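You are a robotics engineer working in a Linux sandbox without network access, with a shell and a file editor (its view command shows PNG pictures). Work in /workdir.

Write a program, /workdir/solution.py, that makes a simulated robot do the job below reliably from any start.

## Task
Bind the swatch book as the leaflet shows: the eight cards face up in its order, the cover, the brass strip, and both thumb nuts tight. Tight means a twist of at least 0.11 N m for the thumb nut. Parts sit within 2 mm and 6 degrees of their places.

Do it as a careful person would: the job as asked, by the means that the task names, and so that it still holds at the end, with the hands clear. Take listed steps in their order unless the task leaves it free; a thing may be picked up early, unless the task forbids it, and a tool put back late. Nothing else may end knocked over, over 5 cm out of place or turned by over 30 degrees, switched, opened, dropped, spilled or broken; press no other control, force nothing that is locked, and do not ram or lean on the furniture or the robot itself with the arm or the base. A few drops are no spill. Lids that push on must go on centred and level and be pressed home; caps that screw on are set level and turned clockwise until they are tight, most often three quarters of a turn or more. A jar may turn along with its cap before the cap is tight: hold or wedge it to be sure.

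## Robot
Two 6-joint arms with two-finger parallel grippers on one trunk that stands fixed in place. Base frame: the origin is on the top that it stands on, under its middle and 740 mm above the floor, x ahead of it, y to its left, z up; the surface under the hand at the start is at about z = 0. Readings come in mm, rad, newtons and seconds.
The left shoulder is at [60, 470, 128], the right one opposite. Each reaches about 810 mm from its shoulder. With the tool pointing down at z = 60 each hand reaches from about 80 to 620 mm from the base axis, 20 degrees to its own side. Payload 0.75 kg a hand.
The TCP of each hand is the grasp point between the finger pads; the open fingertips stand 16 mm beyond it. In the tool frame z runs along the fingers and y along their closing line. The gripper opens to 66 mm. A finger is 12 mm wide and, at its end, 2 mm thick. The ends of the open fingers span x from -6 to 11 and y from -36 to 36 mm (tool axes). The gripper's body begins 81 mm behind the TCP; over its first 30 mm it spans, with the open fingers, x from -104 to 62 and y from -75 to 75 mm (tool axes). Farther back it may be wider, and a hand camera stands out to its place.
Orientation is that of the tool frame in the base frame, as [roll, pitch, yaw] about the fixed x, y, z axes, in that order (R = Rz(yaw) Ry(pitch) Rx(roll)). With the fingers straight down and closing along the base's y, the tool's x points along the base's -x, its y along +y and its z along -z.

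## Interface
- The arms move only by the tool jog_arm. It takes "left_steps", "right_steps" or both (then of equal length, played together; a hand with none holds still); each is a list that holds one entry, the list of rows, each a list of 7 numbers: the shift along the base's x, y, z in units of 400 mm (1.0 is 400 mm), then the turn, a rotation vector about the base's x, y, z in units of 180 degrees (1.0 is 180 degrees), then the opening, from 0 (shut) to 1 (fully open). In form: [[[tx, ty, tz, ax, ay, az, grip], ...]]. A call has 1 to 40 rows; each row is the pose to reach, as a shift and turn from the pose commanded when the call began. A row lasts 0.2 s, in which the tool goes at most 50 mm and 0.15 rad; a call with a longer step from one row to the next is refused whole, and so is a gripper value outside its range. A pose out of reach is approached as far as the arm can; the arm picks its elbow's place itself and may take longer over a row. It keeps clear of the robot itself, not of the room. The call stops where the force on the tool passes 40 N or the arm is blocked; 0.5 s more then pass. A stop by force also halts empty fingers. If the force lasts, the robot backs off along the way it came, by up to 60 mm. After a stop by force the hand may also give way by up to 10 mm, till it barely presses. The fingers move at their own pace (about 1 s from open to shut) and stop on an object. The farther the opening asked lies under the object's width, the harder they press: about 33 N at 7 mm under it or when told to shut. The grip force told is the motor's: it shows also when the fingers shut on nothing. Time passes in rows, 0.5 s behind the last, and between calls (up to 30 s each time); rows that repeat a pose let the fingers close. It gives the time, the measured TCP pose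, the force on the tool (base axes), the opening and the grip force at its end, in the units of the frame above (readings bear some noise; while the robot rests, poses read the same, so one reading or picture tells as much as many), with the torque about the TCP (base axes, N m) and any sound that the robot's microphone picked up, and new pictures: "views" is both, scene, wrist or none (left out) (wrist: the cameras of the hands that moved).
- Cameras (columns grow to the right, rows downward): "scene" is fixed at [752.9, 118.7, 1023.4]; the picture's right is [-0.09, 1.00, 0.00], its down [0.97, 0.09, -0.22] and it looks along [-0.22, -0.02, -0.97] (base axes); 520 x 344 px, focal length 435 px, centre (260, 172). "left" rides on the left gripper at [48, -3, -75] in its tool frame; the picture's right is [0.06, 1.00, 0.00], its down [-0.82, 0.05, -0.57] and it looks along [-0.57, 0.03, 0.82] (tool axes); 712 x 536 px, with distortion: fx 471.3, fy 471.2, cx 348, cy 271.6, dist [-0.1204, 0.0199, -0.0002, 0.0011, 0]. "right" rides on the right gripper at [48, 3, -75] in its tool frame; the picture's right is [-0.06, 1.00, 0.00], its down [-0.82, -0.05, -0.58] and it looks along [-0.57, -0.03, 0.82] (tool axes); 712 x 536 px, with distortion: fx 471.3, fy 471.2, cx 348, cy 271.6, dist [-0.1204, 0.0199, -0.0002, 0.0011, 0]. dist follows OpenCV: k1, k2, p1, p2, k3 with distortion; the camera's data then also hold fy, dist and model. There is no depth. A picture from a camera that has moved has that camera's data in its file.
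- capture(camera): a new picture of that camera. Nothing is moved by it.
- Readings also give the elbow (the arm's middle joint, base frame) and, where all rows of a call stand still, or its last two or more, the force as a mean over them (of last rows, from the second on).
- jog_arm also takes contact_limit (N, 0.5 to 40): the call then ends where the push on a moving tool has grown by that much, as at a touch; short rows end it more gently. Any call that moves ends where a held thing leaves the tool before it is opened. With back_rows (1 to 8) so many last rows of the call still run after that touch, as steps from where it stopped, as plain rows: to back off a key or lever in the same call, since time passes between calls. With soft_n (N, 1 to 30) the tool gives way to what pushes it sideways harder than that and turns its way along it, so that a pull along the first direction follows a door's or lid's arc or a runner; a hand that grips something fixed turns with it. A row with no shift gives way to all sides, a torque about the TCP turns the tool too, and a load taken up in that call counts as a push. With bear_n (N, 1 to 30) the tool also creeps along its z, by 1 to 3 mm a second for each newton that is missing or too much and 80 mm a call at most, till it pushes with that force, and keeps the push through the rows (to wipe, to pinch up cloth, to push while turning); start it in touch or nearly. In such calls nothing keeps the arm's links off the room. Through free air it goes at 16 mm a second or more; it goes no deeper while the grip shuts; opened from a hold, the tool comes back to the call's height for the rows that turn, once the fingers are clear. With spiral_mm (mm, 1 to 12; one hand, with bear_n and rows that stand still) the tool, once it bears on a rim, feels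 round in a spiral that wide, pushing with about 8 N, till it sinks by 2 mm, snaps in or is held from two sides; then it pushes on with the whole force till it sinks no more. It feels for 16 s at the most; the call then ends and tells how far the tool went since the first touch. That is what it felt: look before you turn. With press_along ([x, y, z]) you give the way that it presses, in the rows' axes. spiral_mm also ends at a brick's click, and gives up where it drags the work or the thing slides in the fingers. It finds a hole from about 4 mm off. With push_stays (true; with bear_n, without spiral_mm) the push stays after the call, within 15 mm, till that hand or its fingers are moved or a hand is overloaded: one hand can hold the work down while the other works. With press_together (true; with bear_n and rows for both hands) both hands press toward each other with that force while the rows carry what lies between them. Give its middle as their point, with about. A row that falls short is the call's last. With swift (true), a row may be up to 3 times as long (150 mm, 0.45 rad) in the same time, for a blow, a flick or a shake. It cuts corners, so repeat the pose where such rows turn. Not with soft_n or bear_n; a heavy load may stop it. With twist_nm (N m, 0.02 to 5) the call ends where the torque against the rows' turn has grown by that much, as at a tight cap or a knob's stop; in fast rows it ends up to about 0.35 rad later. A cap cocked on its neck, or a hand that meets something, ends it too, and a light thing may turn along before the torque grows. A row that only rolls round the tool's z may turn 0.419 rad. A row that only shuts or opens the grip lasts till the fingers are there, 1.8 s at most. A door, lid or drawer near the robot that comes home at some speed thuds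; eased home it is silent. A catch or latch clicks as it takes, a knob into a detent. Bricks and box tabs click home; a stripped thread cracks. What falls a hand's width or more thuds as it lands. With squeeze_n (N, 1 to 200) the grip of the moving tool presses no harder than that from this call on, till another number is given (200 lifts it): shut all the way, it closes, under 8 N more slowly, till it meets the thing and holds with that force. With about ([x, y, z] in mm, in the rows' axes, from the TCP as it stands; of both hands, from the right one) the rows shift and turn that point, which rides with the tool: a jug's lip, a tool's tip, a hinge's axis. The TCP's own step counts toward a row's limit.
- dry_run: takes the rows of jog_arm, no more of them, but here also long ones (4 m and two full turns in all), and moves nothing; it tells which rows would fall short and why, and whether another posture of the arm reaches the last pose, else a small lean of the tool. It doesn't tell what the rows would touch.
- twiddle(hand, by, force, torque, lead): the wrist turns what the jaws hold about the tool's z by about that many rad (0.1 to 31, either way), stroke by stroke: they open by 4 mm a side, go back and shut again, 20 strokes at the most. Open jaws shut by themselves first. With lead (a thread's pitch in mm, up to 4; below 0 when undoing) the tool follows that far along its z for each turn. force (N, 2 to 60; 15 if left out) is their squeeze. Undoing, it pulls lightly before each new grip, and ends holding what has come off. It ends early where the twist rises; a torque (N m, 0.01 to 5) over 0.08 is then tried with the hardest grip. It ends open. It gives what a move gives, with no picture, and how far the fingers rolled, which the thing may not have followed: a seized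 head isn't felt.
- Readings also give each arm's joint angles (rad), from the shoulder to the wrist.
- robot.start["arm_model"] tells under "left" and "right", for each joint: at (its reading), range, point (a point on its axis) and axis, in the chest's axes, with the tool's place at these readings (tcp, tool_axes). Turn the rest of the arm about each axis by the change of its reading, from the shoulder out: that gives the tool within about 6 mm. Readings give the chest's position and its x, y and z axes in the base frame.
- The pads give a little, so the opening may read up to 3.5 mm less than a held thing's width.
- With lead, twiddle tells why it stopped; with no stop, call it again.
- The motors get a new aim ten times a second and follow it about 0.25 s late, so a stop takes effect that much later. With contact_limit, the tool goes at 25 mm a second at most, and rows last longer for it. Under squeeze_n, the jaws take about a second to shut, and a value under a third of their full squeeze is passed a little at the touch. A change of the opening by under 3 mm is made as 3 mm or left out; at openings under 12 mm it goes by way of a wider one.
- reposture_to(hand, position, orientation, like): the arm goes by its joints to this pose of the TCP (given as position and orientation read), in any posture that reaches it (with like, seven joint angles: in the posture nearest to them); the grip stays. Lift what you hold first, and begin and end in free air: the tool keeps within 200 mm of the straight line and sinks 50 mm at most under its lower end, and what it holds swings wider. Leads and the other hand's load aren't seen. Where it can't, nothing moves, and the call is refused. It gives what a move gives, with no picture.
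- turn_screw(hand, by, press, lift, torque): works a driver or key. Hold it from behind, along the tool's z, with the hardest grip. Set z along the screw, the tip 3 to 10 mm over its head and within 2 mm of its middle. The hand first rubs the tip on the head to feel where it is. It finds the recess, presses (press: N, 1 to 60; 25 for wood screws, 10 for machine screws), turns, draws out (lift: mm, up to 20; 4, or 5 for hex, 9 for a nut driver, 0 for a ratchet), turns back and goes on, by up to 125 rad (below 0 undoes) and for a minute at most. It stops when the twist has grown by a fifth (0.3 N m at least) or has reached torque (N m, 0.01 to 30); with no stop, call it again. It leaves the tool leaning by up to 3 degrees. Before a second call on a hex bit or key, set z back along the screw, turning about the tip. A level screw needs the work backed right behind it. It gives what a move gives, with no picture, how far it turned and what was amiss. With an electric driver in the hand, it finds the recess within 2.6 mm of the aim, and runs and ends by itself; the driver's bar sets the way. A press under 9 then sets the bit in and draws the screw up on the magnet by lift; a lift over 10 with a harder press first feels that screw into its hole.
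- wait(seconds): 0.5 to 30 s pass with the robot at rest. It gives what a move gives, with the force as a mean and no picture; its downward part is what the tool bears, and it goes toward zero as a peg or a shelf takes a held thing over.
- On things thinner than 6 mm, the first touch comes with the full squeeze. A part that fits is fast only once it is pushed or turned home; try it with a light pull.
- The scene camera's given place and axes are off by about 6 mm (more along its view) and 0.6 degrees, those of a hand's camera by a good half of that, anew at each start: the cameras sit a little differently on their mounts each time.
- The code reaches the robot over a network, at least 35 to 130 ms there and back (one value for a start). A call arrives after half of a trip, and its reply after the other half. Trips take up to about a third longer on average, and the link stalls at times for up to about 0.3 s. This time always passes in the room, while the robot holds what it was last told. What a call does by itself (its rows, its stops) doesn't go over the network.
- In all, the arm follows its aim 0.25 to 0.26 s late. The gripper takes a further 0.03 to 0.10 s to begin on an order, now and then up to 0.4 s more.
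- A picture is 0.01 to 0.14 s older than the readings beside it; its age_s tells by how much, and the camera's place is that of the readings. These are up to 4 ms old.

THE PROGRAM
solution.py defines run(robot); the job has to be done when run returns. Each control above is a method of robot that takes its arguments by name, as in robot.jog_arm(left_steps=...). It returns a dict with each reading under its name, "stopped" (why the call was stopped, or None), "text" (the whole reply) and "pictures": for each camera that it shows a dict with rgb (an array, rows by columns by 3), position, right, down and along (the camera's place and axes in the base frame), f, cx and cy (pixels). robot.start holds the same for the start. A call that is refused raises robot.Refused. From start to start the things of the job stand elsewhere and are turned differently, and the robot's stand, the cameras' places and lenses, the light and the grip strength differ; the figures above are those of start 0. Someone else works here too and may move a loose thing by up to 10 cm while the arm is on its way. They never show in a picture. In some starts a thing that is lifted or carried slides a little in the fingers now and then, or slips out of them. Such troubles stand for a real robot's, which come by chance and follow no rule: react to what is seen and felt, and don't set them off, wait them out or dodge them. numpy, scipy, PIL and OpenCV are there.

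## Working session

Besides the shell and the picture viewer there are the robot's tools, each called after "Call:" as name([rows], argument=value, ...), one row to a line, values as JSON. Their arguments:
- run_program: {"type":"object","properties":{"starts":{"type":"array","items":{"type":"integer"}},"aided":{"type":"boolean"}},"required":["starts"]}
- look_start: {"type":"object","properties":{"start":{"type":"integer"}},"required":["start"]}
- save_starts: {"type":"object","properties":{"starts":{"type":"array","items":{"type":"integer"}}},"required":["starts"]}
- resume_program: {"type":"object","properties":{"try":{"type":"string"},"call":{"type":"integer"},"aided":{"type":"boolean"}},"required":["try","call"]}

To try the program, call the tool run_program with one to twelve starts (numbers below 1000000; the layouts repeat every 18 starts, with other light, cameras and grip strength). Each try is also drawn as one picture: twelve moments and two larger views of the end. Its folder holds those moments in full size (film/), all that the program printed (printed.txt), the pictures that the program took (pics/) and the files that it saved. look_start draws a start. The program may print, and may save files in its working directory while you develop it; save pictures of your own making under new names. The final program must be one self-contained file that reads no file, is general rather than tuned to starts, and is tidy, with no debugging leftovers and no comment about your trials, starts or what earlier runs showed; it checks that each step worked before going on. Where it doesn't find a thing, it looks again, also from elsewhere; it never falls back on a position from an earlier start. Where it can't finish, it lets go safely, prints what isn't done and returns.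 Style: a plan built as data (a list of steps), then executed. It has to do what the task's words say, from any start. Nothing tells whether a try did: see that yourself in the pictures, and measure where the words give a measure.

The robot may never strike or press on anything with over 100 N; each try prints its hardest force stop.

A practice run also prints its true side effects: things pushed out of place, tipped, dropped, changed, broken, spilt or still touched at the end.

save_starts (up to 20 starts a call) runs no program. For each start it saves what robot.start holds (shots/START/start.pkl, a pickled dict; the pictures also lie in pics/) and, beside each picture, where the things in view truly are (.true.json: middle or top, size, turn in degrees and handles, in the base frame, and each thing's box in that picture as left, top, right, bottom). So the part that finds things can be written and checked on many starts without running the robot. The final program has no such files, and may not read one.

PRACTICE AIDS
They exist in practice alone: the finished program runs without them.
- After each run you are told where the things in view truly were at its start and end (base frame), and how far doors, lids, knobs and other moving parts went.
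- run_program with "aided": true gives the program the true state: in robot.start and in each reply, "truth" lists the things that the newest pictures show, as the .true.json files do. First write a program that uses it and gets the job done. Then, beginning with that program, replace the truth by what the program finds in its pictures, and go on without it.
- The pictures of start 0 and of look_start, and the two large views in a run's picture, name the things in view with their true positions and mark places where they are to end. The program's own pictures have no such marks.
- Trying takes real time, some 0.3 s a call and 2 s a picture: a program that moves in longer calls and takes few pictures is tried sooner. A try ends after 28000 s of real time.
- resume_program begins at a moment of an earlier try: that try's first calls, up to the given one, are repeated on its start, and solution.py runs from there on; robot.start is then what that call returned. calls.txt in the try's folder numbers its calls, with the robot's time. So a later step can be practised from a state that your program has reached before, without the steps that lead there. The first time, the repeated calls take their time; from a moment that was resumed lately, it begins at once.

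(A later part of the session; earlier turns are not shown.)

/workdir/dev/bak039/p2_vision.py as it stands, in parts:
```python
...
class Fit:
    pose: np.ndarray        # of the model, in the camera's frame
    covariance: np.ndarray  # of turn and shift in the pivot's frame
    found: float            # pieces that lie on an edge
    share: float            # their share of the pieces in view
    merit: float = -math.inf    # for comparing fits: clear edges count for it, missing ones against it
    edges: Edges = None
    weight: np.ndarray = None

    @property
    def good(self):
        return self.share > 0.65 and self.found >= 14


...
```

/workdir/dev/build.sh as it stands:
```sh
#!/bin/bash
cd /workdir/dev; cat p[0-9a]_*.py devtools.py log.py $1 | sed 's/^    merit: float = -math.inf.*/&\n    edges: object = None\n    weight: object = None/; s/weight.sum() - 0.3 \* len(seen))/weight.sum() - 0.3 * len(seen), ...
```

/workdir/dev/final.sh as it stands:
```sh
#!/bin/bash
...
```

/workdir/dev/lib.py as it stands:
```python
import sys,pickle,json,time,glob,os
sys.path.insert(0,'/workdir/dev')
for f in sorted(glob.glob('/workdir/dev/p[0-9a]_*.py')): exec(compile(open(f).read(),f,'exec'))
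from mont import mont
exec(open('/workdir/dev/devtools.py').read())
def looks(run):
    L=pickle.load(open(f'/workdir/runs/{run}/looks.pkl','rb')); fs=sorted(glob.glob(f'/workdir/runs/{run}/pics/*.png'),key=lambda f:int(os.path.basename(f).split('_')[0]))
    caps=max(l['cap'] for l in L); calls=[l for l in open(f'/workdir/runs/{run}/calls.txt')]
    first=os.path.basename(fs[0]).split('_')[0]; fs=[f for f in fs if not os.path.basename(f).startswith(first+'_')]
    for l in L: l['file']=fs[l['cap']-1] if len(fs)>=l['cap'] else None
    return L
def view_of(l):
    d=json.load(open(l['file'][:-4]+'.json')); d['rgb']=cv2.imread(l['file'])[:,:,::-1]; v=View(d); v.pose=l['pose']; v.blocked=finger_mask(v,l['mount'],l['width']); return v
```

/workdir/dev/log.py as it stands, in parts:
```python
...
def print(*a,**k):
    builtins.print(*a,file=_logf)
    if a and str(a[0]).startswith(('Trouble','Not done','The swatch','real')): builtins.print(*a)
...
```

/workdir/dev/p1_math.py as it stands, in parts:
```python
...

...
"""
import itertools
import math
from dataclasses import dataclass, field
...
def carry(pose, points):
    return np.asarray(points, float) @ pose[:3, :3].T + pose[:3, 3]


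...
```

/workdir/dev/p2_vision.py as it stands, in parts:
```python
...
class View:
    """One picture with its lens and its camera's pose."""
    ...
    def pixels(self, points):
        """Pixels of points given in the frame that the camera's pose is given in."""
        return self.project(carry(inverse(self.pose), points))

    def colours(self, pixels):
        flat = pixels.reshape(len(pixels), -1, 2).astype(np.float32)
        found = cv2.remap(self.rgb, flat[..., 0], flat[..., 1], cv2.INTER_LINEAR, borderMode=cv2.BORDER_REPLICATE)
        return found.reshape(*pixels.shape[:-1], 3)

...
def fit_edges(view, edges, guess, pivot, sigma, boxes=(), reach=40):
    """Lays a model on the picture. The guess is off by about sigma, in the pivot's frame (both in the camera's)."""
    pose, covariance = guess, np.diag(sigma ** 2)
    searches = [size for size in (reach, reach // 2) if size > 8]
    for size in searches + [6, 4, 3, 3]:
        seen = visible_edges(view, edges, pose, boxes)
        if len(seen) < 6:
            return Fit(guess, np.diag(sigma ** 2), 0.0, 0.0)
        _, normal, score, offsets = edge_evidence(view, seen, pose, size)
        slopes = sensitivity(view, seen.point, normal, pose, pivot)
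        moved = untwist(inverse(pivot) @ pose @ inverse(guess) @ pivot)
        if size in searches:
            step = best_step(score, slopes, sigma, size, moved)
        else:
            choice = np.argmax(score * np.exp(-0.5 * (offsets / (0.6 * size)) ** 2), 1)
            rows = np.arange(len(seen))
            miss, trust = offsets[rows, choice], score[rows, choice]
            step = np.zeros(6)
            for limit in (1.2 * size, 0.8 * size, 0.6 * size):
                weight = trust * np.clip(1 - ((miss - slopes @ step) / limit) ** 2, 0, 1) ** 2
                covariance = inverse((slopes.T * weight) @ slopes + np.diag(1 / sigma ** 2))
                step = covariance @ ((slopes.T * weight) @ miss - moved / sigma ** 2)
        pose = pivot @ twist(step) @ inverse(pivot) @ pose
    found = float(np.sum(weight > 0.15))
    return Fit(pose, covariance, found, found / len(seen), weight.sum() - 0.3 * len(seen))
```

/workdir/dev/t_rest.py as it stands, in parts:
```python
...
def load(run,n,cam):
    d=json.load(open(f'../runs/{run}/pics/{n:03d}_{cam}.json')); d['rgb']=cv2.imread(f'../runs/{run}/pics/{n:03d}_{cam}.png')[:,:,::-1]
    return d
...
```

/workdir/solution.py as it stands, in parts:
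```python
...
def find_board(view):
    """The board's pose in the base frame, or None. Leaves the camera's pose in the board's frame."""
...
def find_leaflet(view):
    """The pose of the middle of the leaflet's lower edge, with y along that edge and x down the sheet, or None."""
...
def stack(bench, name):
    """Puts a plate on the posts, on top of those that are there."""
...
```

```bash
cd /workdir/dev; python3 - <<'E'
def sub(f,a,b):
    s=open(f).read(); assert s.count(a)==1,(f,a,s.count(a)); open(f,'w').write(s.replace(a,b))
sub('p2_vision.py','''    edges: Edges = None
    weight: np.ndarray = None
''','')
sub('p2_vision.py',"weight.sum() - 0.3 * len(seen), seen, weight)","weight.sum() - 0.3 * len(seen))")
sub('p1_math.py','import itertools\n','''"""Binds the swatch book: the cards, the cover and the strip go onto the posts, and both thumb nuts are tightened.

The scene camera finds the board and the parts roughly. The hands' cameras then place the hands against the board,
and the parts in it, exactly. The plan is at the end of the file; each of its steps has a check.
"""
import itertools
''')
open('build.sh','w').write('''#!/bin/bash
cd /workdir/dev; cat p[0-9a]_*.py devtools.py log.py $1 | sed 's/^    merit: float = -math.inf.*/&\\n    edges: object = None\\n    weight: object = None/; s/weight.sum() - 0.3 \\* len(seen))/weight.sum() - 0.3 * len(seen), seen, weight)/' > ../solution.py; python3 -m py_compile ../solution.py
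''')
open('final.sh','w').write('#!/bin/bash\ncd /workdir/dev; cat p[0-9a]_*.py > ../solution.py; python3 -m py_compile ../solution.py; md5sum ../solution.py\n')
E
chmod +x final.sh; ./final.sh; python3 - <<'E'
import ast,re,collections
s=open('/workdir/solution.py').read(); t=ast.parse(s)
names=[n.name for n in ast.walk(t) if isinstance(n,(ast.FunctionDef,ast.ClassDef))]+[x.id for n in t.body if isinstance(n,ast.Assign) for tt in n.targets for x in ast.walk(tt) if isinstance(x,ast.Name)]
print('unused',[n for n in names if len(re.findall(r'\b'+n+r'\b',s))<2 and not n.startswith('__')])
for f in ast.walk(t):
    if isinstance(f,ast.FunctionDef):
        used=collections.Counter(x.id for x in ast.walk(f) if isinstance(x,ast.Name) and isinstance(x.ctx,ast.Load))
        st={x.id for x in ast.walk(f) if isinstance(x,ast.Name) and isinstance(x.ctx,ast.Store)}|{a.arg for a in f.args.args}
        u=[n for n in st if n not in used and n not in('_','self')]
        if u: print(f.name,u)
L=s.split('\n'); print(len(L),'lines; >130:',[(i+1,len(l)) for i,l in enumerate(L) if len(l)>130])
E
cd /workdir/dev; python3 - <<'E'
exec(open('lib.py').read())
T=[]
for k in range(18):
    st=pickle.load(open(f'/workdir/shots/{k}/start.pkl','rb')); v=View(st['pictures']['scene']); find_board(v); f=find_leaflet(v)
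    x,y=np.meshgrid(np.linspace(-297,0,150),np.linspace(-210,210,220),indexing='ij')
    T.append(v.colours(v.pixels(carry(f,np.stack([x,y,0*x],-1))))[:,:,::-1].astype(np.uint8))
cv2.imwrite('/tmp/m.png',np.vstack([np.hstack(T[i:i+6]) for i in (0,6,12)]))
E
```

```text
8b319094290eeed7f7c34d5e0288f5a4  ../solution.py
unused ['run']
best_dislodge ['seat']
2015 lines; >130: [(1275, 133), (1277, 131), (1282, 132), (1432, 136), (1434, 133), (1552, 134), (1567, 132)]
```

View /tmp/m.png

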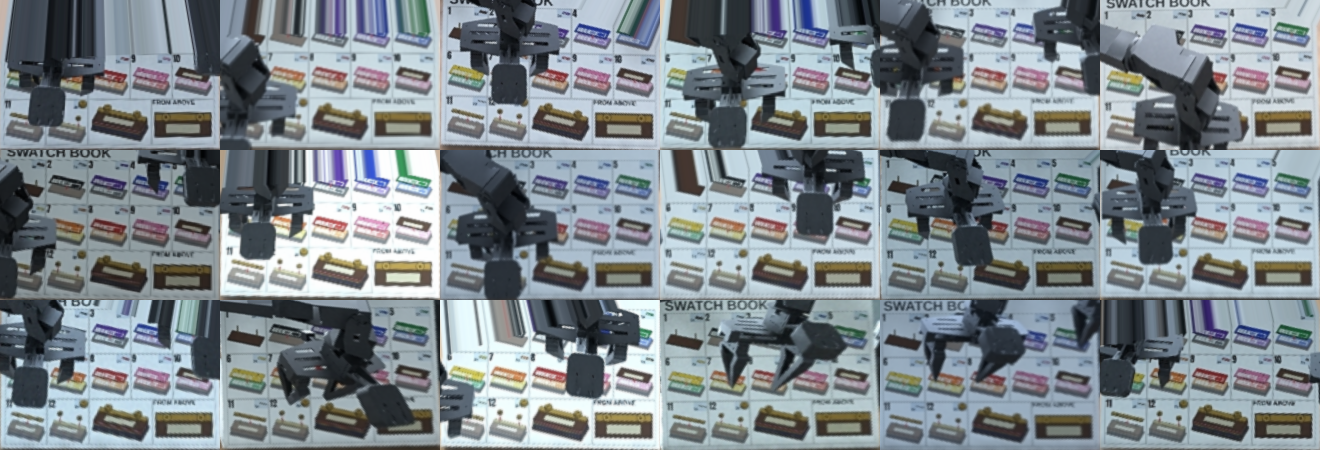

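```bash
cd /workdir; md5sum solution.py; wc -l solution.py; awk 'length>130' solution.py | cut -c1-170; python -c "import ast;ast.parse(open('solution.py').read())"; grep -n "truth\|open(\|pickle\|imwrite" solution.py
```

```text
8b319094290eeed7f7c34d5e0288f5a4  solution.py
2014 solution.py
            for (by, count), level in itertools.product(((0, 1), (21, 6), (43, 10), (90, 12), (180, 1)), {min(levels), max(levels)}):
                    yield part.tipped((*middle[:2], level), toward, by), spread((8, 8, 0.1), 4.5) if by else spread(0.5, (6, 6, 3))
                    ((0, 0, 0), (20, 0, 5), (-20, 0, 5), (0, 14, 10), (0, -14, 10), (0, 0, 18), (38, 0, 12), (-38, 0, 12)), starts):
    for (cost, grasp), aside, roll in itertools.product(plate_grasps(part, range(-30, 31, 15), (0, 20, 42, 54)), (0, -3.5, 3.5), rolls):
        yield cost + 2 + abs(aside) / 2 + roll / 10, edge @ turn("x", low * roll) @ inverse(edge) @ shift(y=aside + narrower) @ grasp
            best = best_leg(bench, part, start, [(cost, steps[-1] @ start)], grasps, PUSH, limit=best.cost if best else 100.0) or best
                     list(touches(part, carry(raised(part.pose, -4), (end * (part.size[0] / 2 + 10), 0, 0)), crosswise=True)), PUSH)
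```

Call:
run_program(starts=[108,109,110,111])

```text
start 108: the program ran to its end; ended at 2075 s after 1180 calls; force stops 0; side effects: none; picture: runs/048_start108/film.png
truly, at the start (base frame, mm): black swatch card middle [380.0, -88.0, 18.0], turned 0.0 degrees; purple swatch card middle [540.0, 375.0, 18.0], turned 180.0 degrees; blue swatch card middle [380.0, -175.0, 18.0], turned 180.0 degrees; green swatch card middle [540.0, 288.0, 18.0], turned 0.0 degrees; yellow swatch card middle [540.0, -175.0, 18.0], turned 180.0 degrees; orange swatch card middle [380.0, 375.0, 18.0], turned 180.0 degrees; red swatch card middle [380.0, 288.0, 18.0], turned 0.0 degrees; pink swatch card middle [540.0, -88.0, 18.0], turned 180.0 degrees; swatch book cover middle [495.0, 100.0, 19.0], turned 90.0 degrees; brass strip middle [568.0, 100.0, 19.0], turned 90.0 degrees; thumb nut middle [315.0, -23.0, 16.0], turned -88.0 degrees; thumb nut middle [356.0, 217.0, 16.0], turned 23.0 degrees; swatch book leaflet middle [178.0, 74.0, 133.0], turned 93.0 degrees; swatch book back middle [385.0, 100.0, 32.0], turned 90.0 degrees; swatch work board middle [460.0, 100.0, 9.0], turned 90.0 degrees
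truly, at the end (base frame, mm): black swatch card middle [386.0, 99.0, 18.0], turned 89.0 degrees; purple swatch card middle [386.0, 100.0, 21.0], turned 90.0 degrees; blue swatch card middle [386.0, 100.0, 23.0], turned 90.0 degrees; green swatch card middle [386.0, 100.0, 26.0], turned 90.0 degrees; yellow swatch card middle [385.0, 100.0, 28.0], turned 89.0 degrees; orange swatch card middle [385.0, 100.0, 31.0], turned 90.0 degrees; red swatch card middle [385.0, 100.0, 33.0], turned 90.0 degrees; pink swatch card middle [386.0, 100.0, 36.0], turned 90.0 degrees; swatch book cover middle [387.0, 100.0, 39.0], turned 90.0 degrees; brass strip middle [368.0, 99.0, 43.0], turned 90.0 degrees; thumb nut middle [368.0, 140.0, 51.0], turned 114.0 degrees; thumb nut middle [368.0, 60.0, 51.0], turned 5.0 degrees; swatch book back middle [386.0, 100.0, 32.0], turned 90.0 degrees; swatch work board middle [460.0, 100.0, 9.0], turned 90.0 degrees
Trouble with 'put the strip on the posts': it does not pass its check
Trouble with 'put the strip on the posts': it does not pass its check
Trouble with 'put the strip on the posts': it does not pass its check
The swatch book is bound.

start 109: the program ran to its end; ended at 28 s after 17 calls; force stops 0; side effects: none; picture: runs/048_start109/film.png
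truly, at the start (base frame, mm): black swatch card middle [380.0, -88.0, 18.0], turned 0.0 degrees; purple swatch card middle [540.0, 375.0, 18.0], turned -180.0 degrees; blue swatch card middle [380.0, -175.0, 18.0], turned -180.0 degrees; green swatch card middle [540.0, 288.0, 18.0], turned 0.0 degrees; yellow swatch card middle [540.0, -175.0, 18.0], turned -180.0 degrees; orange swatch card middle [380.0, 375.0, 18.0], turned -180.0 degrees; red swatch card middle [380.0, 288.0, 18.0], turned 0.0 degrees; pink swatch card middle [540.0, -88.0, 18.0], turned -180.0 degrees; swatch book cover middle [495.0, 100.0, 19.0], turned 90.0 degrees; brass strip middle [568.0, 100.0, 19.0], turned 90.0 degrees; thumb nut middle [454.0, -229.0, 8.0], turned 0.0 degrees; thumb nut middle [594.0, -5.0, 16.0], turned -105.0 degrees; swatch book leaflet middle [175.0, 57.0, 133.0], turned 87.0 degrees; swatch book back middle [385.0, 100.0, 32.0], turned 90.0 degrees; swatch work board middle [460.0, 100.0, 9.0], turned 90.0 degrees
truly, at the end (base frame, mm): black swatch card middle [380.0, -88.0, 18.0], turned 0.0 degrees; purple swatch card middle [540.0, 375.0, 18.0], turned -180.0 degrees; blue swatch card middle [380.0, -175.0, 18.0], turned -180.0 degrees; green swatch card middle [540.0, 288.0, 18.0], turned 0.0 degrees; yellow swatch card middle [540.0, -175.0, 18.0], turned -180.0 degrees; orange swatch card middle [380.0, 375.0, 18.0], turned -180.0 degrees; red swatch card middle [380.0, 288.0, 18.0], turned 0.0 degrees; pink swatch card middle [540.0, -88.0, 18.0], turned -180.0 degrees; swatch book cover middle [495.0, 100.0, 19.0], turned 90.0 degrees; brass strip middle [568.0, 100.0, 19.0], turned 90.0 degrees; thumb nut middle [454.0, -229.0, 8.0], turned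 0.0 degrees; thumb nut middle [594.0, -5.0, 16.0], turned -105.0 degrees; swatch book back middle [385.0, 100.0, 32.0], turned 90.0 degrees; swatch work board middle [460.0, 100.0, 9.0], turned 90.0 degrees
Trouble with 'find the kit': the scene camera does not show the board
Trouble with 'find the kit': the scene camera does not show the board
Trouble with 'find the kit': the scene camera does not show the board
Trouble with 'find the kit': the scene camera does not show the board
Trouble with 'find the kit': the scene camera does not show the board
Trouble with 'find the kit': the scene camera does not show the board
Trouble with 'find the kit': the scene camera does not show the board
Trouble with 'find the kit': the scene camera does not show the board
Not done: find the kit; put the black on the posts; put the purple on the posts; put the blue on the posts; put the green on the posts; put the yellow on the posts; put the orange on the posts; put the red on the posts; put the pink on the posts; put the cover on the posts; put the strip on the posts; set thumb nut 1 on its post; set thumb nut 2 on its post; tighten thumb nut 1; tighten thumb nut 2

start 110: the program ran to its end; ended at 1671 s after 958 calls; force stops 0; side effects: none; picture: runs/048_start110/film.png
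truly, at the start (base frame, mm): black swatch card middle [380.0, -138.0, 18.0], turned 0.0 degrees; purple swatch card middle [540.0, 325.0, 18.0], turned 180.0 degrees; blue swatch card middle [380.0, -225.0, 18.0], turned 180.0 degrees; green swatch card middle [540.0, 238.0, 18.0], turned 0.0 degrees; yellow swatch card middle [540.0, -225.0, 18.0], turned 180.0 degrees; orange swatch card middle [380.0, 325.0, 18.0], turned 180.0 degrees; red swatch card middle [380.0, 238.0, 18.0], turned 0.0 degrees; pink swatch card middle [540.0, -138.0, 18.0], turned 180.0 degrees; swatch book cover middle [495.0, 50.0, 19.0], turned 90.0 degrees; brass strip middle [568.0, 50.0, 19.0], turned 90.0 degrees; thumb nut middle [312.0, 105.0, 16.0], turned -103.0 degrees; thumb nut middle [369.0, 173.0, 16.0], turned 21.0 degrees; swatch book leaflet middle [171.0, 25.0, 133.0], turned 88.0 degrees; swatch book back middle [385.0, 50.0, 32.0], turned 90.0 degrees; swatch work board middle [460.0, 50.0, 9.0], turned 90.0 degrees
truly, at the end (base frame, mm): purple swatch card middle [385.0, 49.0, 21.0], turned 90.0 degrees; blue swatch card middle [387.0, 49.0, 23.0], turned 90.0 degrees; green swatch card middle [387.0, 49.0, 26.0], turned 90.0 degrees; orange swatch card middle [386.0, 48.0, 31.0], turned 90.0 degrees; pink swatch card middle [385.0, 48.0, 36.0], turned 90.0 degrees; swatch book cover middle [387.0, 49.0, 39.0], turned 90.0 degrees; brass strip middle [369.0, 49.0, 43.0], turned 90.0 degrees; thumb nut middle [368.0, 89.0, 51.0], turned -116.0 degrees; thumb nut middle [368.0, 9.0, 51.0], turned 2.0 degrees
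The swatch book is bound.

start 111: the program ran to its end; ended at 1888 s after 1058 calls; force stops 0; side effects: none; picture: runs/048_start111/film.png
truly, at the start (base frame, mm): black swatch card middle [380.0, -138.0, 18.0], turned 0.0 degrees; purple swatch card middle [540.0, 325.0, 18.0], turned 180.0 degrees; blue swatch card middle [380.0, -225.0, 18.0], turned 180.0 degrees; green swatch card middle [540.0, 238.0, 18.0], turned 0.0 degrees; yellow swatch card middle [540.0, -225.0, 18.0], turned 180.0 degrees; orange swatch card middle [380.0, 325.0, 18.0], turned 180.0 degrees; red swatch card middle [380.0, 238.0, 18.0], turned 0.0 degrees; pink swatch card middle [540.0, -138.0, 18.0], turned 180.0 degrees; swatch book cover middle [495.0, 50.0, 19.0], turned 90.0 degrees; brass strip middle [568.0, 50.0, 19.0], turned 90.0 degrees; thumb nut middle [469.0, -79.0, 16.0], turned 73.0 degrees; thumb nut middle [475.0, 173.0, 16.0], turned 144.0 degrees; swatch book leaflet middle [180.0, 9.0, 133.0], turned 87.0 degrees; swatch book back middle [385.0, 50.0, 32.0], turned 90.0 degrees; swatch work board middle [460.0, 50.0, 9.0], turned 90.0 degrees
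truly, at the end (base frame, mm): black swatch card middle [386.0, 48.0, 18.0], turned 90.0 degrees; purple swatch card middle [387.0, 49.0, 21.0], turned 90.0 degrees; blue swatch card middle [386.0, 49.0, 23.0], turned 90.0 degrees; green swatch card middle [385.0, 49.0, 26.0], turned 90.0 degrees; yellow swatch card middle [386.0, 49.0, 28.0], turned 90.0 degrees; orange swatch card middle [385.0, 49.0, 31.0], turned 90.0 degrees; red swatch card middle [385.0, 49.0, 33.0], turned 90.0 degrees; pink swatch card middle [386.0, 49.0, 36.0], turned 90.0 degrees; swatch book cover middle [386.0, 49.0, 39.0], turned 90.0 degrees; brass strip middle [368.0, 48.0, 43.0], turned 90.0 degrees; thumb nut middle [368.0, 9.0, 51.0], turned 21.0 degrees; thumb nut middle [368.0, 89.0, 51.0], turned 96.0 degrees; swatch book back middle [386.0, 49.0, 32.0], turned 90.0 degrees
Trouble with 'put the cover on the posts': the left arm was stopped: stopped in row 12 (left hand): the held thing left the tool; the commanded pose is now the measured one
The swatch book is bound.
```

```bash
cd /workdir; ls runs/048_start109 runs/048_start109/pics | head -50; cat runs/048_start109/calls.txt | cut -c1-200 | head -30; wc -l dev/p*.py; grep -n "does not show the board" -B60 -A40 dev/p[0-9a]_*.py | cut -d- -f2- | cut -c1-170
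```

```text
runs/048_start109:
calls.txt
film
film.png
pics
printed.txt
solution.py

runs/048_start109/pics:
000_left.json
000_left.png
000_right.json
000_right.png
000_scene.json
000_scene.png
013_scene.json
013_scene.png
014_scene.json
014_scene.png
015_scene.json
015_scene.png
016_scene.json
016_scene.png
017_scene.json
017_scene.png
018_scene.json
018_scene.png
019_scene.json
019_scene.png
020_scene.json
020_scene.png
1 4.2 s jog_arm
2 8.1 s jog_arm
3 9.1 s jog_arm
4 9.9 s reposture_to
5 13.8 s jog_arm
6 17.6 s jog_arm
7 21.4 s jog_arm
8 23.9 s jog_arm
9 24.7 s reposture_to
10 24.9 s capture
11 25.3 s capture
12 25.7 s capture
13 26.1 s capture
14 26.6 s capture
15 27.0 s capture
16 27.4 s capture
17 27.9 s capture
   131 dev/p1_math.py
   255 dev/p2_vision.py
   219 dev/p3_model.py
    61 dev/p4_kin.py
   253 dev/p5_arm.py
   169 dev/p6_survey.py
   303 dev/p7_bench.py
   229 dev/p8_route.py
   313 dev/p9_skills.py
    81 dev/pa_plan.py
    15 dev/probe.py
    21 dev/probe2.py
    29 dev/probe3.py
    26 dev/probe4.py
    27 dev/probe5.py
    17 dev/probe6.py
    27 dev/probe7.py
  2176 total
49-        return self.fixtures + held + [part.box() for part in self.lying(but)]
50-
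51-    def holes(self, part, pose):
52-        """For a part at this pose: how far each of its holes is beside a post, and how high it is over the back."""
53-        holes = [(0, 0)] if part.is_nut else [(x, 0 if part.name == "strip" else HOLE_Y) for x in (-HOLE_X, HOLE_X)]
54-        holes = carry(inverse(self.back.pose) @ pose, [(x, y, -part.size[2]) for x, y in holes])
55-        return np.hypot(np.abs(holes[:, 0]) - HOLE_X, holes[:, 1] - HOLE_Y), holes[:, 2]
56-
57-    def threaded(self, part, pose):
58-        """For each hole of a part at this pose, whether a post goes through it."""
59-        beside, height = self.holes(part, pose)
60-        return (beside < np.where(height < POST_HEIGHT - 5, 4.0, 1.7)) & (height < POST_HEIGHT - 1)
61-
62-    # Finding
63-
64-    def place_board(self, view):
65-        """Takes the places of the board and the leaflet from a scene picture. Tells whether it shows the board."""
66-        board = find_board(view)
67-        if board is not None:
68-            foot = find_leaflet(view)
69-            if foot is not None:
70-                self.leaflet = [(foot @ shift(-LEAFLET_SIZE[0] / 2, 0, -2), (*np.divide(LEAFLET_SIZE, 2), 6))]
71-            for arm in self.arms:
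72-                arm.place_board(board)
73-        return board is not None
74-
75-    def lay(self, view, part, place):
76-        """Notes a part as lying where the camera's line of sight through a place meets what is there."""
77-        eye, boxes = view.pose[:3, 3], self.ground(part) + self.posts
78-        ray, under_top = (place[:3, 3] - eye) / (place[2, 3] - eye[2]), 4 * part.is_nut
79-        sight = eye + np.outer(np.arange(70.0, 0, -2) - eye[2], ray)
80-        level = sight[np.argmax(sight[:, 2] <= heights(sight, boxes) + part.size[2] - under_top), 2]
81-        for _ in range(3):
82-            part.pose = part.resting(frame(place[:3, :3], eye + ray * (level - eye[2])), boxes)
83-            level = part.pose[2, 3] - under_top
84-
85-    def spot(self, view, wanted):
86-        """Looks for loose parts anywhere in a picture. Only the part whose turn it is may have fallen on the book."""
87-        loose, book = [part for part in self.parts if part.seat is None], [part for part in self.parts if part.seat is not None]
88-        block_out(view, self.leaflet + [part.box() for part in book if part.colour == BRASS])
89-        for part in (part for part in loose if not part.is_nut):
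90-            place = find_plate(view, part) if part in wanted else None
91-            if place is not None:
92-                self.lay(view, part, place)
93-            block_out(view, [other.box() for other in book + [part] if other.pose is not None] + self.posts)
94-        places, missing = find_nuts(view), []
95-        for nut in (part for part in loose if part.is_nut):
96-            others = [place for place in places if nut.pose is None or norm((place - nut.pose)[:2, 3]) > 15]
97-            if len(others) == len(places) and nut in wanted:
98-                missing.append(nut)
99-            places = others
100-        for nut, place in zip(missing, places):
101-            self.lay(view, nut, place)
102-
103-    def survey(self):
104-        """Finds all loose parts with the scene camera."""
105-        for arm in self.arms:
106-            self.park(arm)
107-        view = View(self.robot.capture(camera="scene")["pictures"]["scene"])
108-        if not self.place_board(view):
dev/p7_bench.py:109:            raise Setback("the scene camera does not show the board")
110-        self.spot(view, self.parts)
111-
112-    def lookouts(self, arm):
113-        """Pictures of the board by a hand's camera, from one place after another."""
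114-        side = np.sign(arm.shoulder[1])
115-        for x, y, z in LOOKOUTS:
116-            pose = shift(x, side * y, z) @ turn("z", -side * 30) @ DOWN
117-            if arm.joints_for(pose) is not None:
118-                self.travel(arm, pose)
119-                yield self.look(arm)
120-
121-    def get_bearings(self, arm):
122-        if not any(len(arm.sightings) >= 3 for _ in self.lookouts(arm)):
123-            raise Setback(f"the {arm.hand} camera does not make out the board")
124-
125-    def clues(self, part):
126-        """Pauses whenever it has a place for a part: where it was, then by the scene camera, then by those of the hands."""
127-        if part.pose is not None:
128-            yield
129-        part.pose = None
130-        self.survey()
131-        if part.pose is not None:
132-            yield
133-        for view in itertools.chain(*map(self.lookouts, self.arms)):
134-            part.pose = None
135-            self.spot(view, [part])
136-            if part.pose is not None:
137-                yield
138-
139-    # Looking closely
140-
141-    def slide(self, by):
142-        """The board is light. Where a clear sight of it does not square with the earlier ones, it has been dragged."""
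143-        for arm in self.arms:
144-            arm.place_board(arm.board @ shift(*by))
145-
146-    def register(self, arm, view, edges, least, reach, slack=0.0):
147-        """Learns from these edges in a hand's picture where that hand truly is. Tells whether they were there."""
148-        tool = inverse(arm.mount)
149-        fit = fit_edges(view, edges, inverse(view.pose), tool, np.hypot(1.3 * arm.doubt(), least), self.screens(arm), reach)
```

View /workdir/runs/048_start109/film.png

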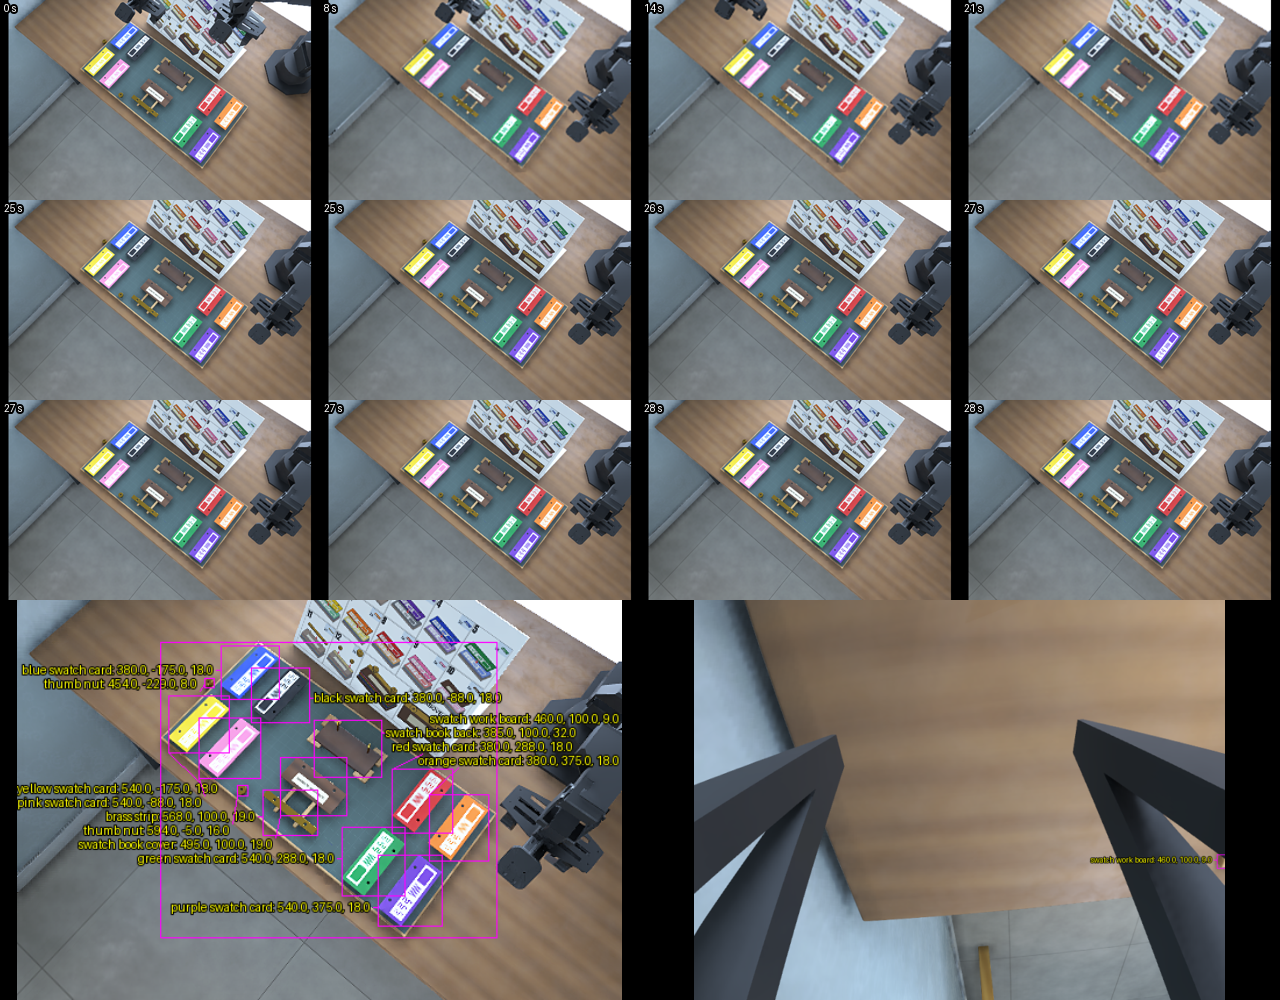

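```bash
cd /workdir; cat dev/p6_survey.py; ls shots | tr '\n' ' '; ls dev
```

```text
# ---------------------------------------------------------------------------
# Finding things in the scene camera's picture
# ---------------------------------------------------------------------------

PALETTE = [MAT, WOOD, TABLE, WHITE, BROWN, *CARD_COLOURS.values()]
SURROUNDINGS = (260, 440)


def inside(points, xs, ys):
    return (points[..., 0] > xs[0]) & (points[..., 0] < xs[1]) & (points[..., 1] > ys[0]) & (points[..., 1] < ys[1])


def yellowness(colours):
    return np.log(colours + 10) @ (0.5, 0.5, -1.0)


def best_place(points, maps, masks_of, angles):
    """Slides and turns masks over maps of these points. Gives the best product of the maps' scores, and its pose."""
    step, best = points[1, 0, 0] - points[0, 0, 0], (-np.inf, None)
    for angle in angles:
        scores = 1.0
        for image, masks in zip(maps, masks_of(turn("z", -angle), step)):
            kernel = sum(weight * mask / mask.sum() for weight, mask in masks)
            scores = scores * cv2.filter2D(image.astype(np.float32), -1, kernel, borderType=cv2.BORDER_CONSTANT).clip(0)
        top = np.unravel_index(np.argmax(scores), scores.shape)
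        if scores[top] > best[0]:
            best = float(scores[top]), shift(*points[top]) @ turn("z", angle)
    return best


def find_board(view):
    """The board's pose in the base frame, or None. Leaves the camera's pose in the board's frame."""
    def masks_of(back, step):
        local = carry(back, grid(440, 440, step))
        mat = within(local, MAT_HALF)
        return [[(1.0, mat), (-0.5, within(local, np.add(MAT_HALF, (20, 90))) & ~mat)]]

    points = grid(450, 750, 6, MAT_Z) + (450, 0, 0)
    colours = np.log(view.colours(view.pixels(points)) + 10)
    _, place = best_place(points, [ramp(colours[..., 1] - colours[..., 0], -0.05, 0.2)], masks_of, range(-45, 46, 3))
    edges, boxes = board_model()
    edges = edges[edges.kind != LINE] + plate("back").edges.at(JIG)
    guesses = [inverse(view.pose) @ place @ shift(z=-MAT_Z) @ turn("z", flip) for flip in (0, 180)]
    fit = max((fit_edges(view, edges, guess, guess, spread((0.5, 0.5, 2), (8, 8, 10)), boxes, 16) for guess in guesses),
              key=lambda fit: fit.found)
    if fit.share < 0.4:
        return None
    board, view.pose = view.pose @ fit.pose, inverse(fit.pose)
    return shift(*board[:2, 3]) @ turn("z", heading(board))


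def light_on_mat(view):
    """How much brighter than usual the picture shows the mat, colour by colour."""
    pixels = view.pixels(grid(*MAT_HALF, 8, MAT_Z))
    colours = view.colours(pixels)[view.shows(pixels)]
    logs = np.log(colours + 10) - np.log(np.add(MAT, 10))
    like = (np.ptp(logs, axis=1) < 0.2) & (np.abs(logs.mean(1)) < 0.55)
    return np.median(colours[like], 0) / MAT if like.sum() > 8 else np.ones(3)


def likeness(colours, light):
    """For each colour of the palette, how much these colours look like it rather than like the others."""
    seen = np.log(colours[..., None, :] / light + 10)
    known = np.log(np.minimum(PALETTE, 255 / light) + 10)
    lighter = seen.mean(-1) - known.mean(-1)
    seen, known = seen - seen.mean(-1, keepdims=True), known - known.mean(-1, keepdims=True)
    strength = np.clip(np.sum(seen * known, -1) / (np.sum(known ** 2, -1) + 1e-6), 0.75, 1.3)
    odds = np.exp(-np.sum((seen - strength[..., None] * known) ** 2, -1) / 0.008 - lighter ** 2 / 0.08)
    return dict(zip(PALETTE, np.moveaxis(odds / (odds.sum(-1, keepdims=True) + 1e-7), -1, 0)))


def find_plate(view, part):
    """The pose of a plate that lies face up, supposing it as high as on its rests, or None."""
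    half = np.array(part.size) / 2

    def masks_of(back, step):
        local = carry(back, grid(84, 84, step))
        face, ring = within(local, half), within(local, half, 9) & ~within(local, half)
        if part.name == "strip":
            return [[(1.0, face), (-1.0, ring)]]
        label = inside(local, *TITLE) if part.name == "cover" else inside(local, *LABEL) & ~inside(local, *SWATCH)
        return [[(1.0, face & ~label), (-0.3, ring)], [(1.0, label), (-0.5, face & ~label), (-0.5, ring)]]

    def maps(points):
        pixels = view.pixels(points)
        colours, free = view.colours(pixels), view.shows(pixels, 0)
        if part.name == "strip":
            return [ramp(yellowness(colours / light), 0.45, 0.75) * free]
        paleness = ramp((colours / light).min(-1), min(part.colour), min(WHITE))
        return [likeness(colours, light)[part.colour] * free, ramp(paleness, 0.15, 0.7)]

    light, z = light_on_mat(view), REST_Z + part.size[2]
    points = grid(*SURROUNDINGS, 5, z)
    _, place = best_place(points, maps(points), masks_of, range(0, 360, 10))
    points = grid(90, 90, 2) + place[:3, 3]
    score, place = best_place(points, maps(points), masks_of, heading(place) + np.arange(-8, 9, 2))
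    return place if score > 0.15 else None


def find_nuts(view):
    """Places of small brass things, supposing them on the mat, the likeliest first."""
    step = 1.5
    points = grid(*SURROUNDINGS, step, MAT_Z + 9)
    pixels = view.pixels(points)
    colours = np.where(view.shows(pixels, 0)[..., None], view.colours(pixels) / light_on_mat(view), BROWN)
    yellow = cv2.GaussianBlur(yellowness(colours), (0, 0), 4 / step)
    around = [np.roll(yellow, np.rint(19 / step * np.array([math.cos(angle), math.sin(angle)])).astype(int), (0, 1))
              for angle in np.arange(12) * math.pi / 6]
    scores = (yellow - np.percentile(around, 80, axis=0)) * (yellow > yellowness(np.array(WOOD)))
    scores[~within(points, SURROUNDINGS, -20)] = 0
    places = []
    while scores.max() > 0.15 and len(places) < 6:
        top = points[np.unravel_index(np.argmax(scores), scores.shape)]
        places.append(shift(*top))
        scores[np.linalg.norm(points - top, axis=-1) < 18] = 0
    return places


def shows_colour(view, part, pose, screens):
    """Whether the picture has a part's colour at this pose. On a plate the band with the holes counts."""
    if part.is_nut:
        pixels = view.project(carry(inverse(view.pose) @ pose, NUT_MIDDLE[:3, 3]) + grid(6, 6, 2))
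        return np.percentile(yellowness(view.colours(pixels) / light_on_mat(view)), 60) > 0.62
    band = carry(pose @ shift(y=16), grid(60, 6, 3).reshape(-1, 3))
    pixels = view.pixels(band)
    seen = view.shows(pixels) & ~behind_boxes(band + (0, 0, 5), view.pose[:3, 3], screens)
    if part.name == "strip" or seen.sum() < 10:
        return True
    odds = likeness(np.median(view.colours(pixels)[seen], 0), light_on_mat(view))
    return odds[part.colour] >= 0.01 * max(odds[colour] for colour in (BROWN, *CARD_COLOURS.values()))


def shows_even_top(view, pose):
    """Whether a nut's top looks as even as it is, if it is in sight. The side with the collar does not."""
    ring = [(radius * math.cos(angle), radius * math.sin(angle), 0) for radius in (4.3, 5.5, 6.7, 7.9)
            for angle in np.arange(24) * math.pi / 12]
    pixels, eye = view.pixels(carry(pose, ring)), (inverse(pose) @ view.pose)[:3, 3]
    shades = np.log(view.colours(pixels)[view.shows(pixels)].mean(1) + 10)
    return eye[2] < 0.5 * norm(eye) or len(shades) < 40 or np.ptp(np.percentile(shades, (5, 95))) < 0.6


def find_leaflet(view):
    """The pose of the middle of the leaflet's lower edge, with y along that edge and x down the sheet, or None."""
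    across, up, side = np.arange(-200, 201, 20.0), np.arange(-120, -10, 10.0), LEAFLET_SIZE[1] / 2
    paper = [(-8, y, 0) for y in across] + [(x, way * (side - 5), 0) for x in up for way in (-1, 1)]
    beside = [(8, y, 0) for y in across] + [(x, way * (side + 8), 0) for x in up for way in (-1, 1)]
    colours = np.log(view.rgb + 10)
    cool = colours[..., 2] - colours[..., 0]
    cool = ramp(cool, *np.percentile(cool, (15, 85))).astype(np.float32)
    offsets, best = grid(90, 300, 4).reshape(-1, 1, 3) + (-220, 0, 0), (0.2, None)
    for yaw in range(-15, 16, 3):
        slope = turn("z", yaw) @ turn("y", LEAFLET_SLOPE)
        pixels = view.pixels(carry(slope, paper + beside) + offsets).astype(np.float32)
        seen = cv2.remap(cool, pixels[..., 0], pixels[..., 1], cv2.INTER_LINEAR, borderMode=cv2.BORDER_REPLICATE)
        scores = np.mean(seen[:, :len(paper)] - seen[:, len(paper):], 1)
        if scores.max() > best[0]:
            best = scores.max(), shift(*offsets[np.argmax(scores), 0]) @ slope
    return best[1]


def block_out(view, boxes):
    """Marks the parts of the picture that boxes take up, with a small margin."""
    signs = np.array(list(itertools.product((-1, 1), repeat=3)))
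    for pose, half in boxes:
        corners = carry(inverse(view.pose) @ pose, signs * np.add(half, (3.5, 3.5, 0)))
        if corners[:, 2].min() > 20:
            cv2.fillConvexPoly(view.blocked, cv2.convexHull(view.project(corners).astype(np.int32)), 1)
0 1 10 11 12 13 14 15 16 17 2 3 4 5 6 7 8 9 bak030
bak032
bak035
bak039
build.sh
devtools.py
drops.py
drops2.py
f.pkl
final.sh
g.pkl
g2.pkl
geo.py
lib.py
log.py
mont.py
old
p1_math.py
p2_vision.py
p3_model.py
p4_kin.py
p5_arm.py
p6_survey.py
p7_bench.py
p8_route.py
p9_skills.py
pa_plan.py
probe.py
probe2.py
probe3.py
probe4.py
probe5.py
probe6.py
probe7.py
t_br.py
t_col.py
t_f.py
t_hand.py
t_nut.py
t_nut2.py
t_nut3.py
t_nut4.py
t_nut5.py
t_nut6.py
t_p1.py
t_plan.py
t_rec.py
t_rest.py
t_st.py
t_survey.py
t_sv.py
true.pkl
x1.py
x10.py
x2.py
x3.py
x4.py
x5.py
x6.py
x7.py
x8.py
x9.py
xr.py
xs.py
```

```bash
cd /workdir; python -c "
from PIL import Image
im=Image.open('runs/048_start109/pics/013_scene.png');im.resize((1300,860),Image.LANCZOS).save('/tmp/s109.png')"; sed -n 1,110p dev/p2_vision.py
```

```text
# ---------------------------------------------------------------------------
# Pictures, and fitting edge models to them
# ---------------------------------------------------------------------------

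class View:
    """One picture with its lens and its camera's pose."""

    def __init__(self, picture):
        self.rgb = cv2.GaussianBlur(np.asarray(picture["rgb"], np.float32), (0, 0), 0.6)
        self.size = np.array(self.rgb.shape[1::-1])
        self.focal = np.array([picture["f"], picture.get("fy", picture["f"])], float)
        self.centre = np.array([picture["cx"], picture["cy"]], float) - 0.5
        self.distortion = np.asarray(picture.get("dist", np.zeros(5)), float)
        self.pose = framed([picture["right"], picture["down"], picture["along"]], picture["position"])
        self.blocked = np.zeros(self.rgb.shape[:2], np.uint8)

    def project(self, points):
        """Pixels of points given in the camera's frame."""
        depth = np.maximum(points[..., 2], 1.0)
        x, y = np.clip(points[..., 0] / depth, -3, 3), np.clip(points[..., 1] / depth, -3, 3)
        k1, k2, p1, p2, k3 = self.distortion
        r2 = x * x + y * y
        radial = 1 + r2 * (k1 + r2 * (k2 + r2 * k3))
        u = x * radial + 2 * p1 * x * y + p2 * (r2 + 2 * x * x)
        v = y * radial + p1 * (r2 + 2 * y * y) + 2 * p2 * x * y
        return np.stack([u, v], -1) * self.focal + self.centre

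    def pixels(self, points):
        """Pixels of points given in the frame that the camera's pose is given in."""
        return self.project(carry(inverse(self.pose), points))

    def colours(self, pixels):
        flat = pixels.reshape(len(pixels), -1, 2).astype(np.float32)
        found = cv2.remap(self.rgb, flat[..., 0], flat[..., 1], cv2.INTER_LINEAR, borderMode=cv2.BORDER_REPLICATE)
        return found.reshape(*pixels.shape[:-1], 3)

    def shows(self, pixels, border=5):
        inside = np.all((pixels >= border) & (pixels <= self.size - 1 - border), -1)
        index = np.clip(np.rint(pixels), 0, self.size - 1).astype(int)
        return inside & (self.blocked[index[..., 1], index[..., 0]] == 0)


@dataclass
class Edges:
    """Short pieces of edge: where they are, and what colour step is expected across them."""
    point: np.ndarray
    half: np.ndarray        # half of the piece, along the edge
    out: np.ndarray         # across the edge, from the inner colour to the outer
    contrast: np.ndarray    # log of inner over outer colour
    kind: np.ndarray
    depth: np.ndarray       # height of the side face under the edge

    def __add__(self, other):
        return Edges(*(np.concatenate(pair) for pair in zip(vars(self).values(), vars(other).values())))

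    def __getitem__(self, chosen):
        return Edges(*(column[chosen] for column in vars(self).values()))

    def __len__(self):
        return len(self.point)

    def at(self, pose):
        axes = pose[:3, :3].T
        return Edges(carry(pose, self.point), self.half @ axes, self.out @ axes, self.contrast, self.kind, self.depth)


# A step between known colours; a rim that shows against anything; a thin bright line;
# the rim of a block, of use only where its side is hidden; the rim of a hole.
STEP, RIM, LINE, BLOCK, HOLE = range(5)


def contrast_of(inner, outer):
    return np.log(np.asarray(inner, float) + 10) - np.log(np.asarray(outer, float) + 10)


def path(corners, contrast=(0, 0, 0), kind=STEP, depth=0.0, piece=6.0, margin=1.0, up=(0, 0, 1)):
    """Edges along a polyline that has the inner colour on its left, seen from above."""
    corners = np.asarray(corners, float)
    points, halves, outs = [], [], []
    for start, end in zip(corners, corners[1:]):
        length = norm(end - start)
        along = (end - start) / length
        count = max(1, round((length - 2 * margin) / piece))
        size = (length - 2 * margin) / count
        points += [start + along * (margin + size * (i + 0.5)) for i in range(count)]
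        halves += [along * size * 0.45] * count
        outs += [np.cross(along, up)] * count
    count = len(points)
    return Edges(np.array(points), np.array(halves), np.array(outs), np.tile(np.asarray(contrast, float), (count, 1)),
                 np.full(count, kind), np.full(count, float(depth)))


def rectangle(xs, ys, z, contrast, **style):
    (x0, x1), (y0, y1) = sorted(xs), sorted(ys)
    return path([(x0, y0, z), (x1, y0, z), (x1, y1, z), (x0, y1, z), (x0, y0, z)], contrast, **style)


def circle(x, y, z, radius, contrast, count=12, **style):
    angles = np.linspace(0, 2 * math.pi, count + 1)
    reach = radius / math.cos(math.pi / count) ** 0.67
    corners = np.column_stack([x + reach * np.cos(angles), y + reach * np.sin(angles), np.full(count + 1, z)])
    return path(corners, contrast, piece=99.0, margin=0.0, **style)


def behind_boxes(points, eye, boxes):
    """Which points are hidden from the eye by boxes, each given as (pose of its middle, half sizes)."""
    hidden = np.zeros(len(points), bool)
    for pose, half in boxes:
```

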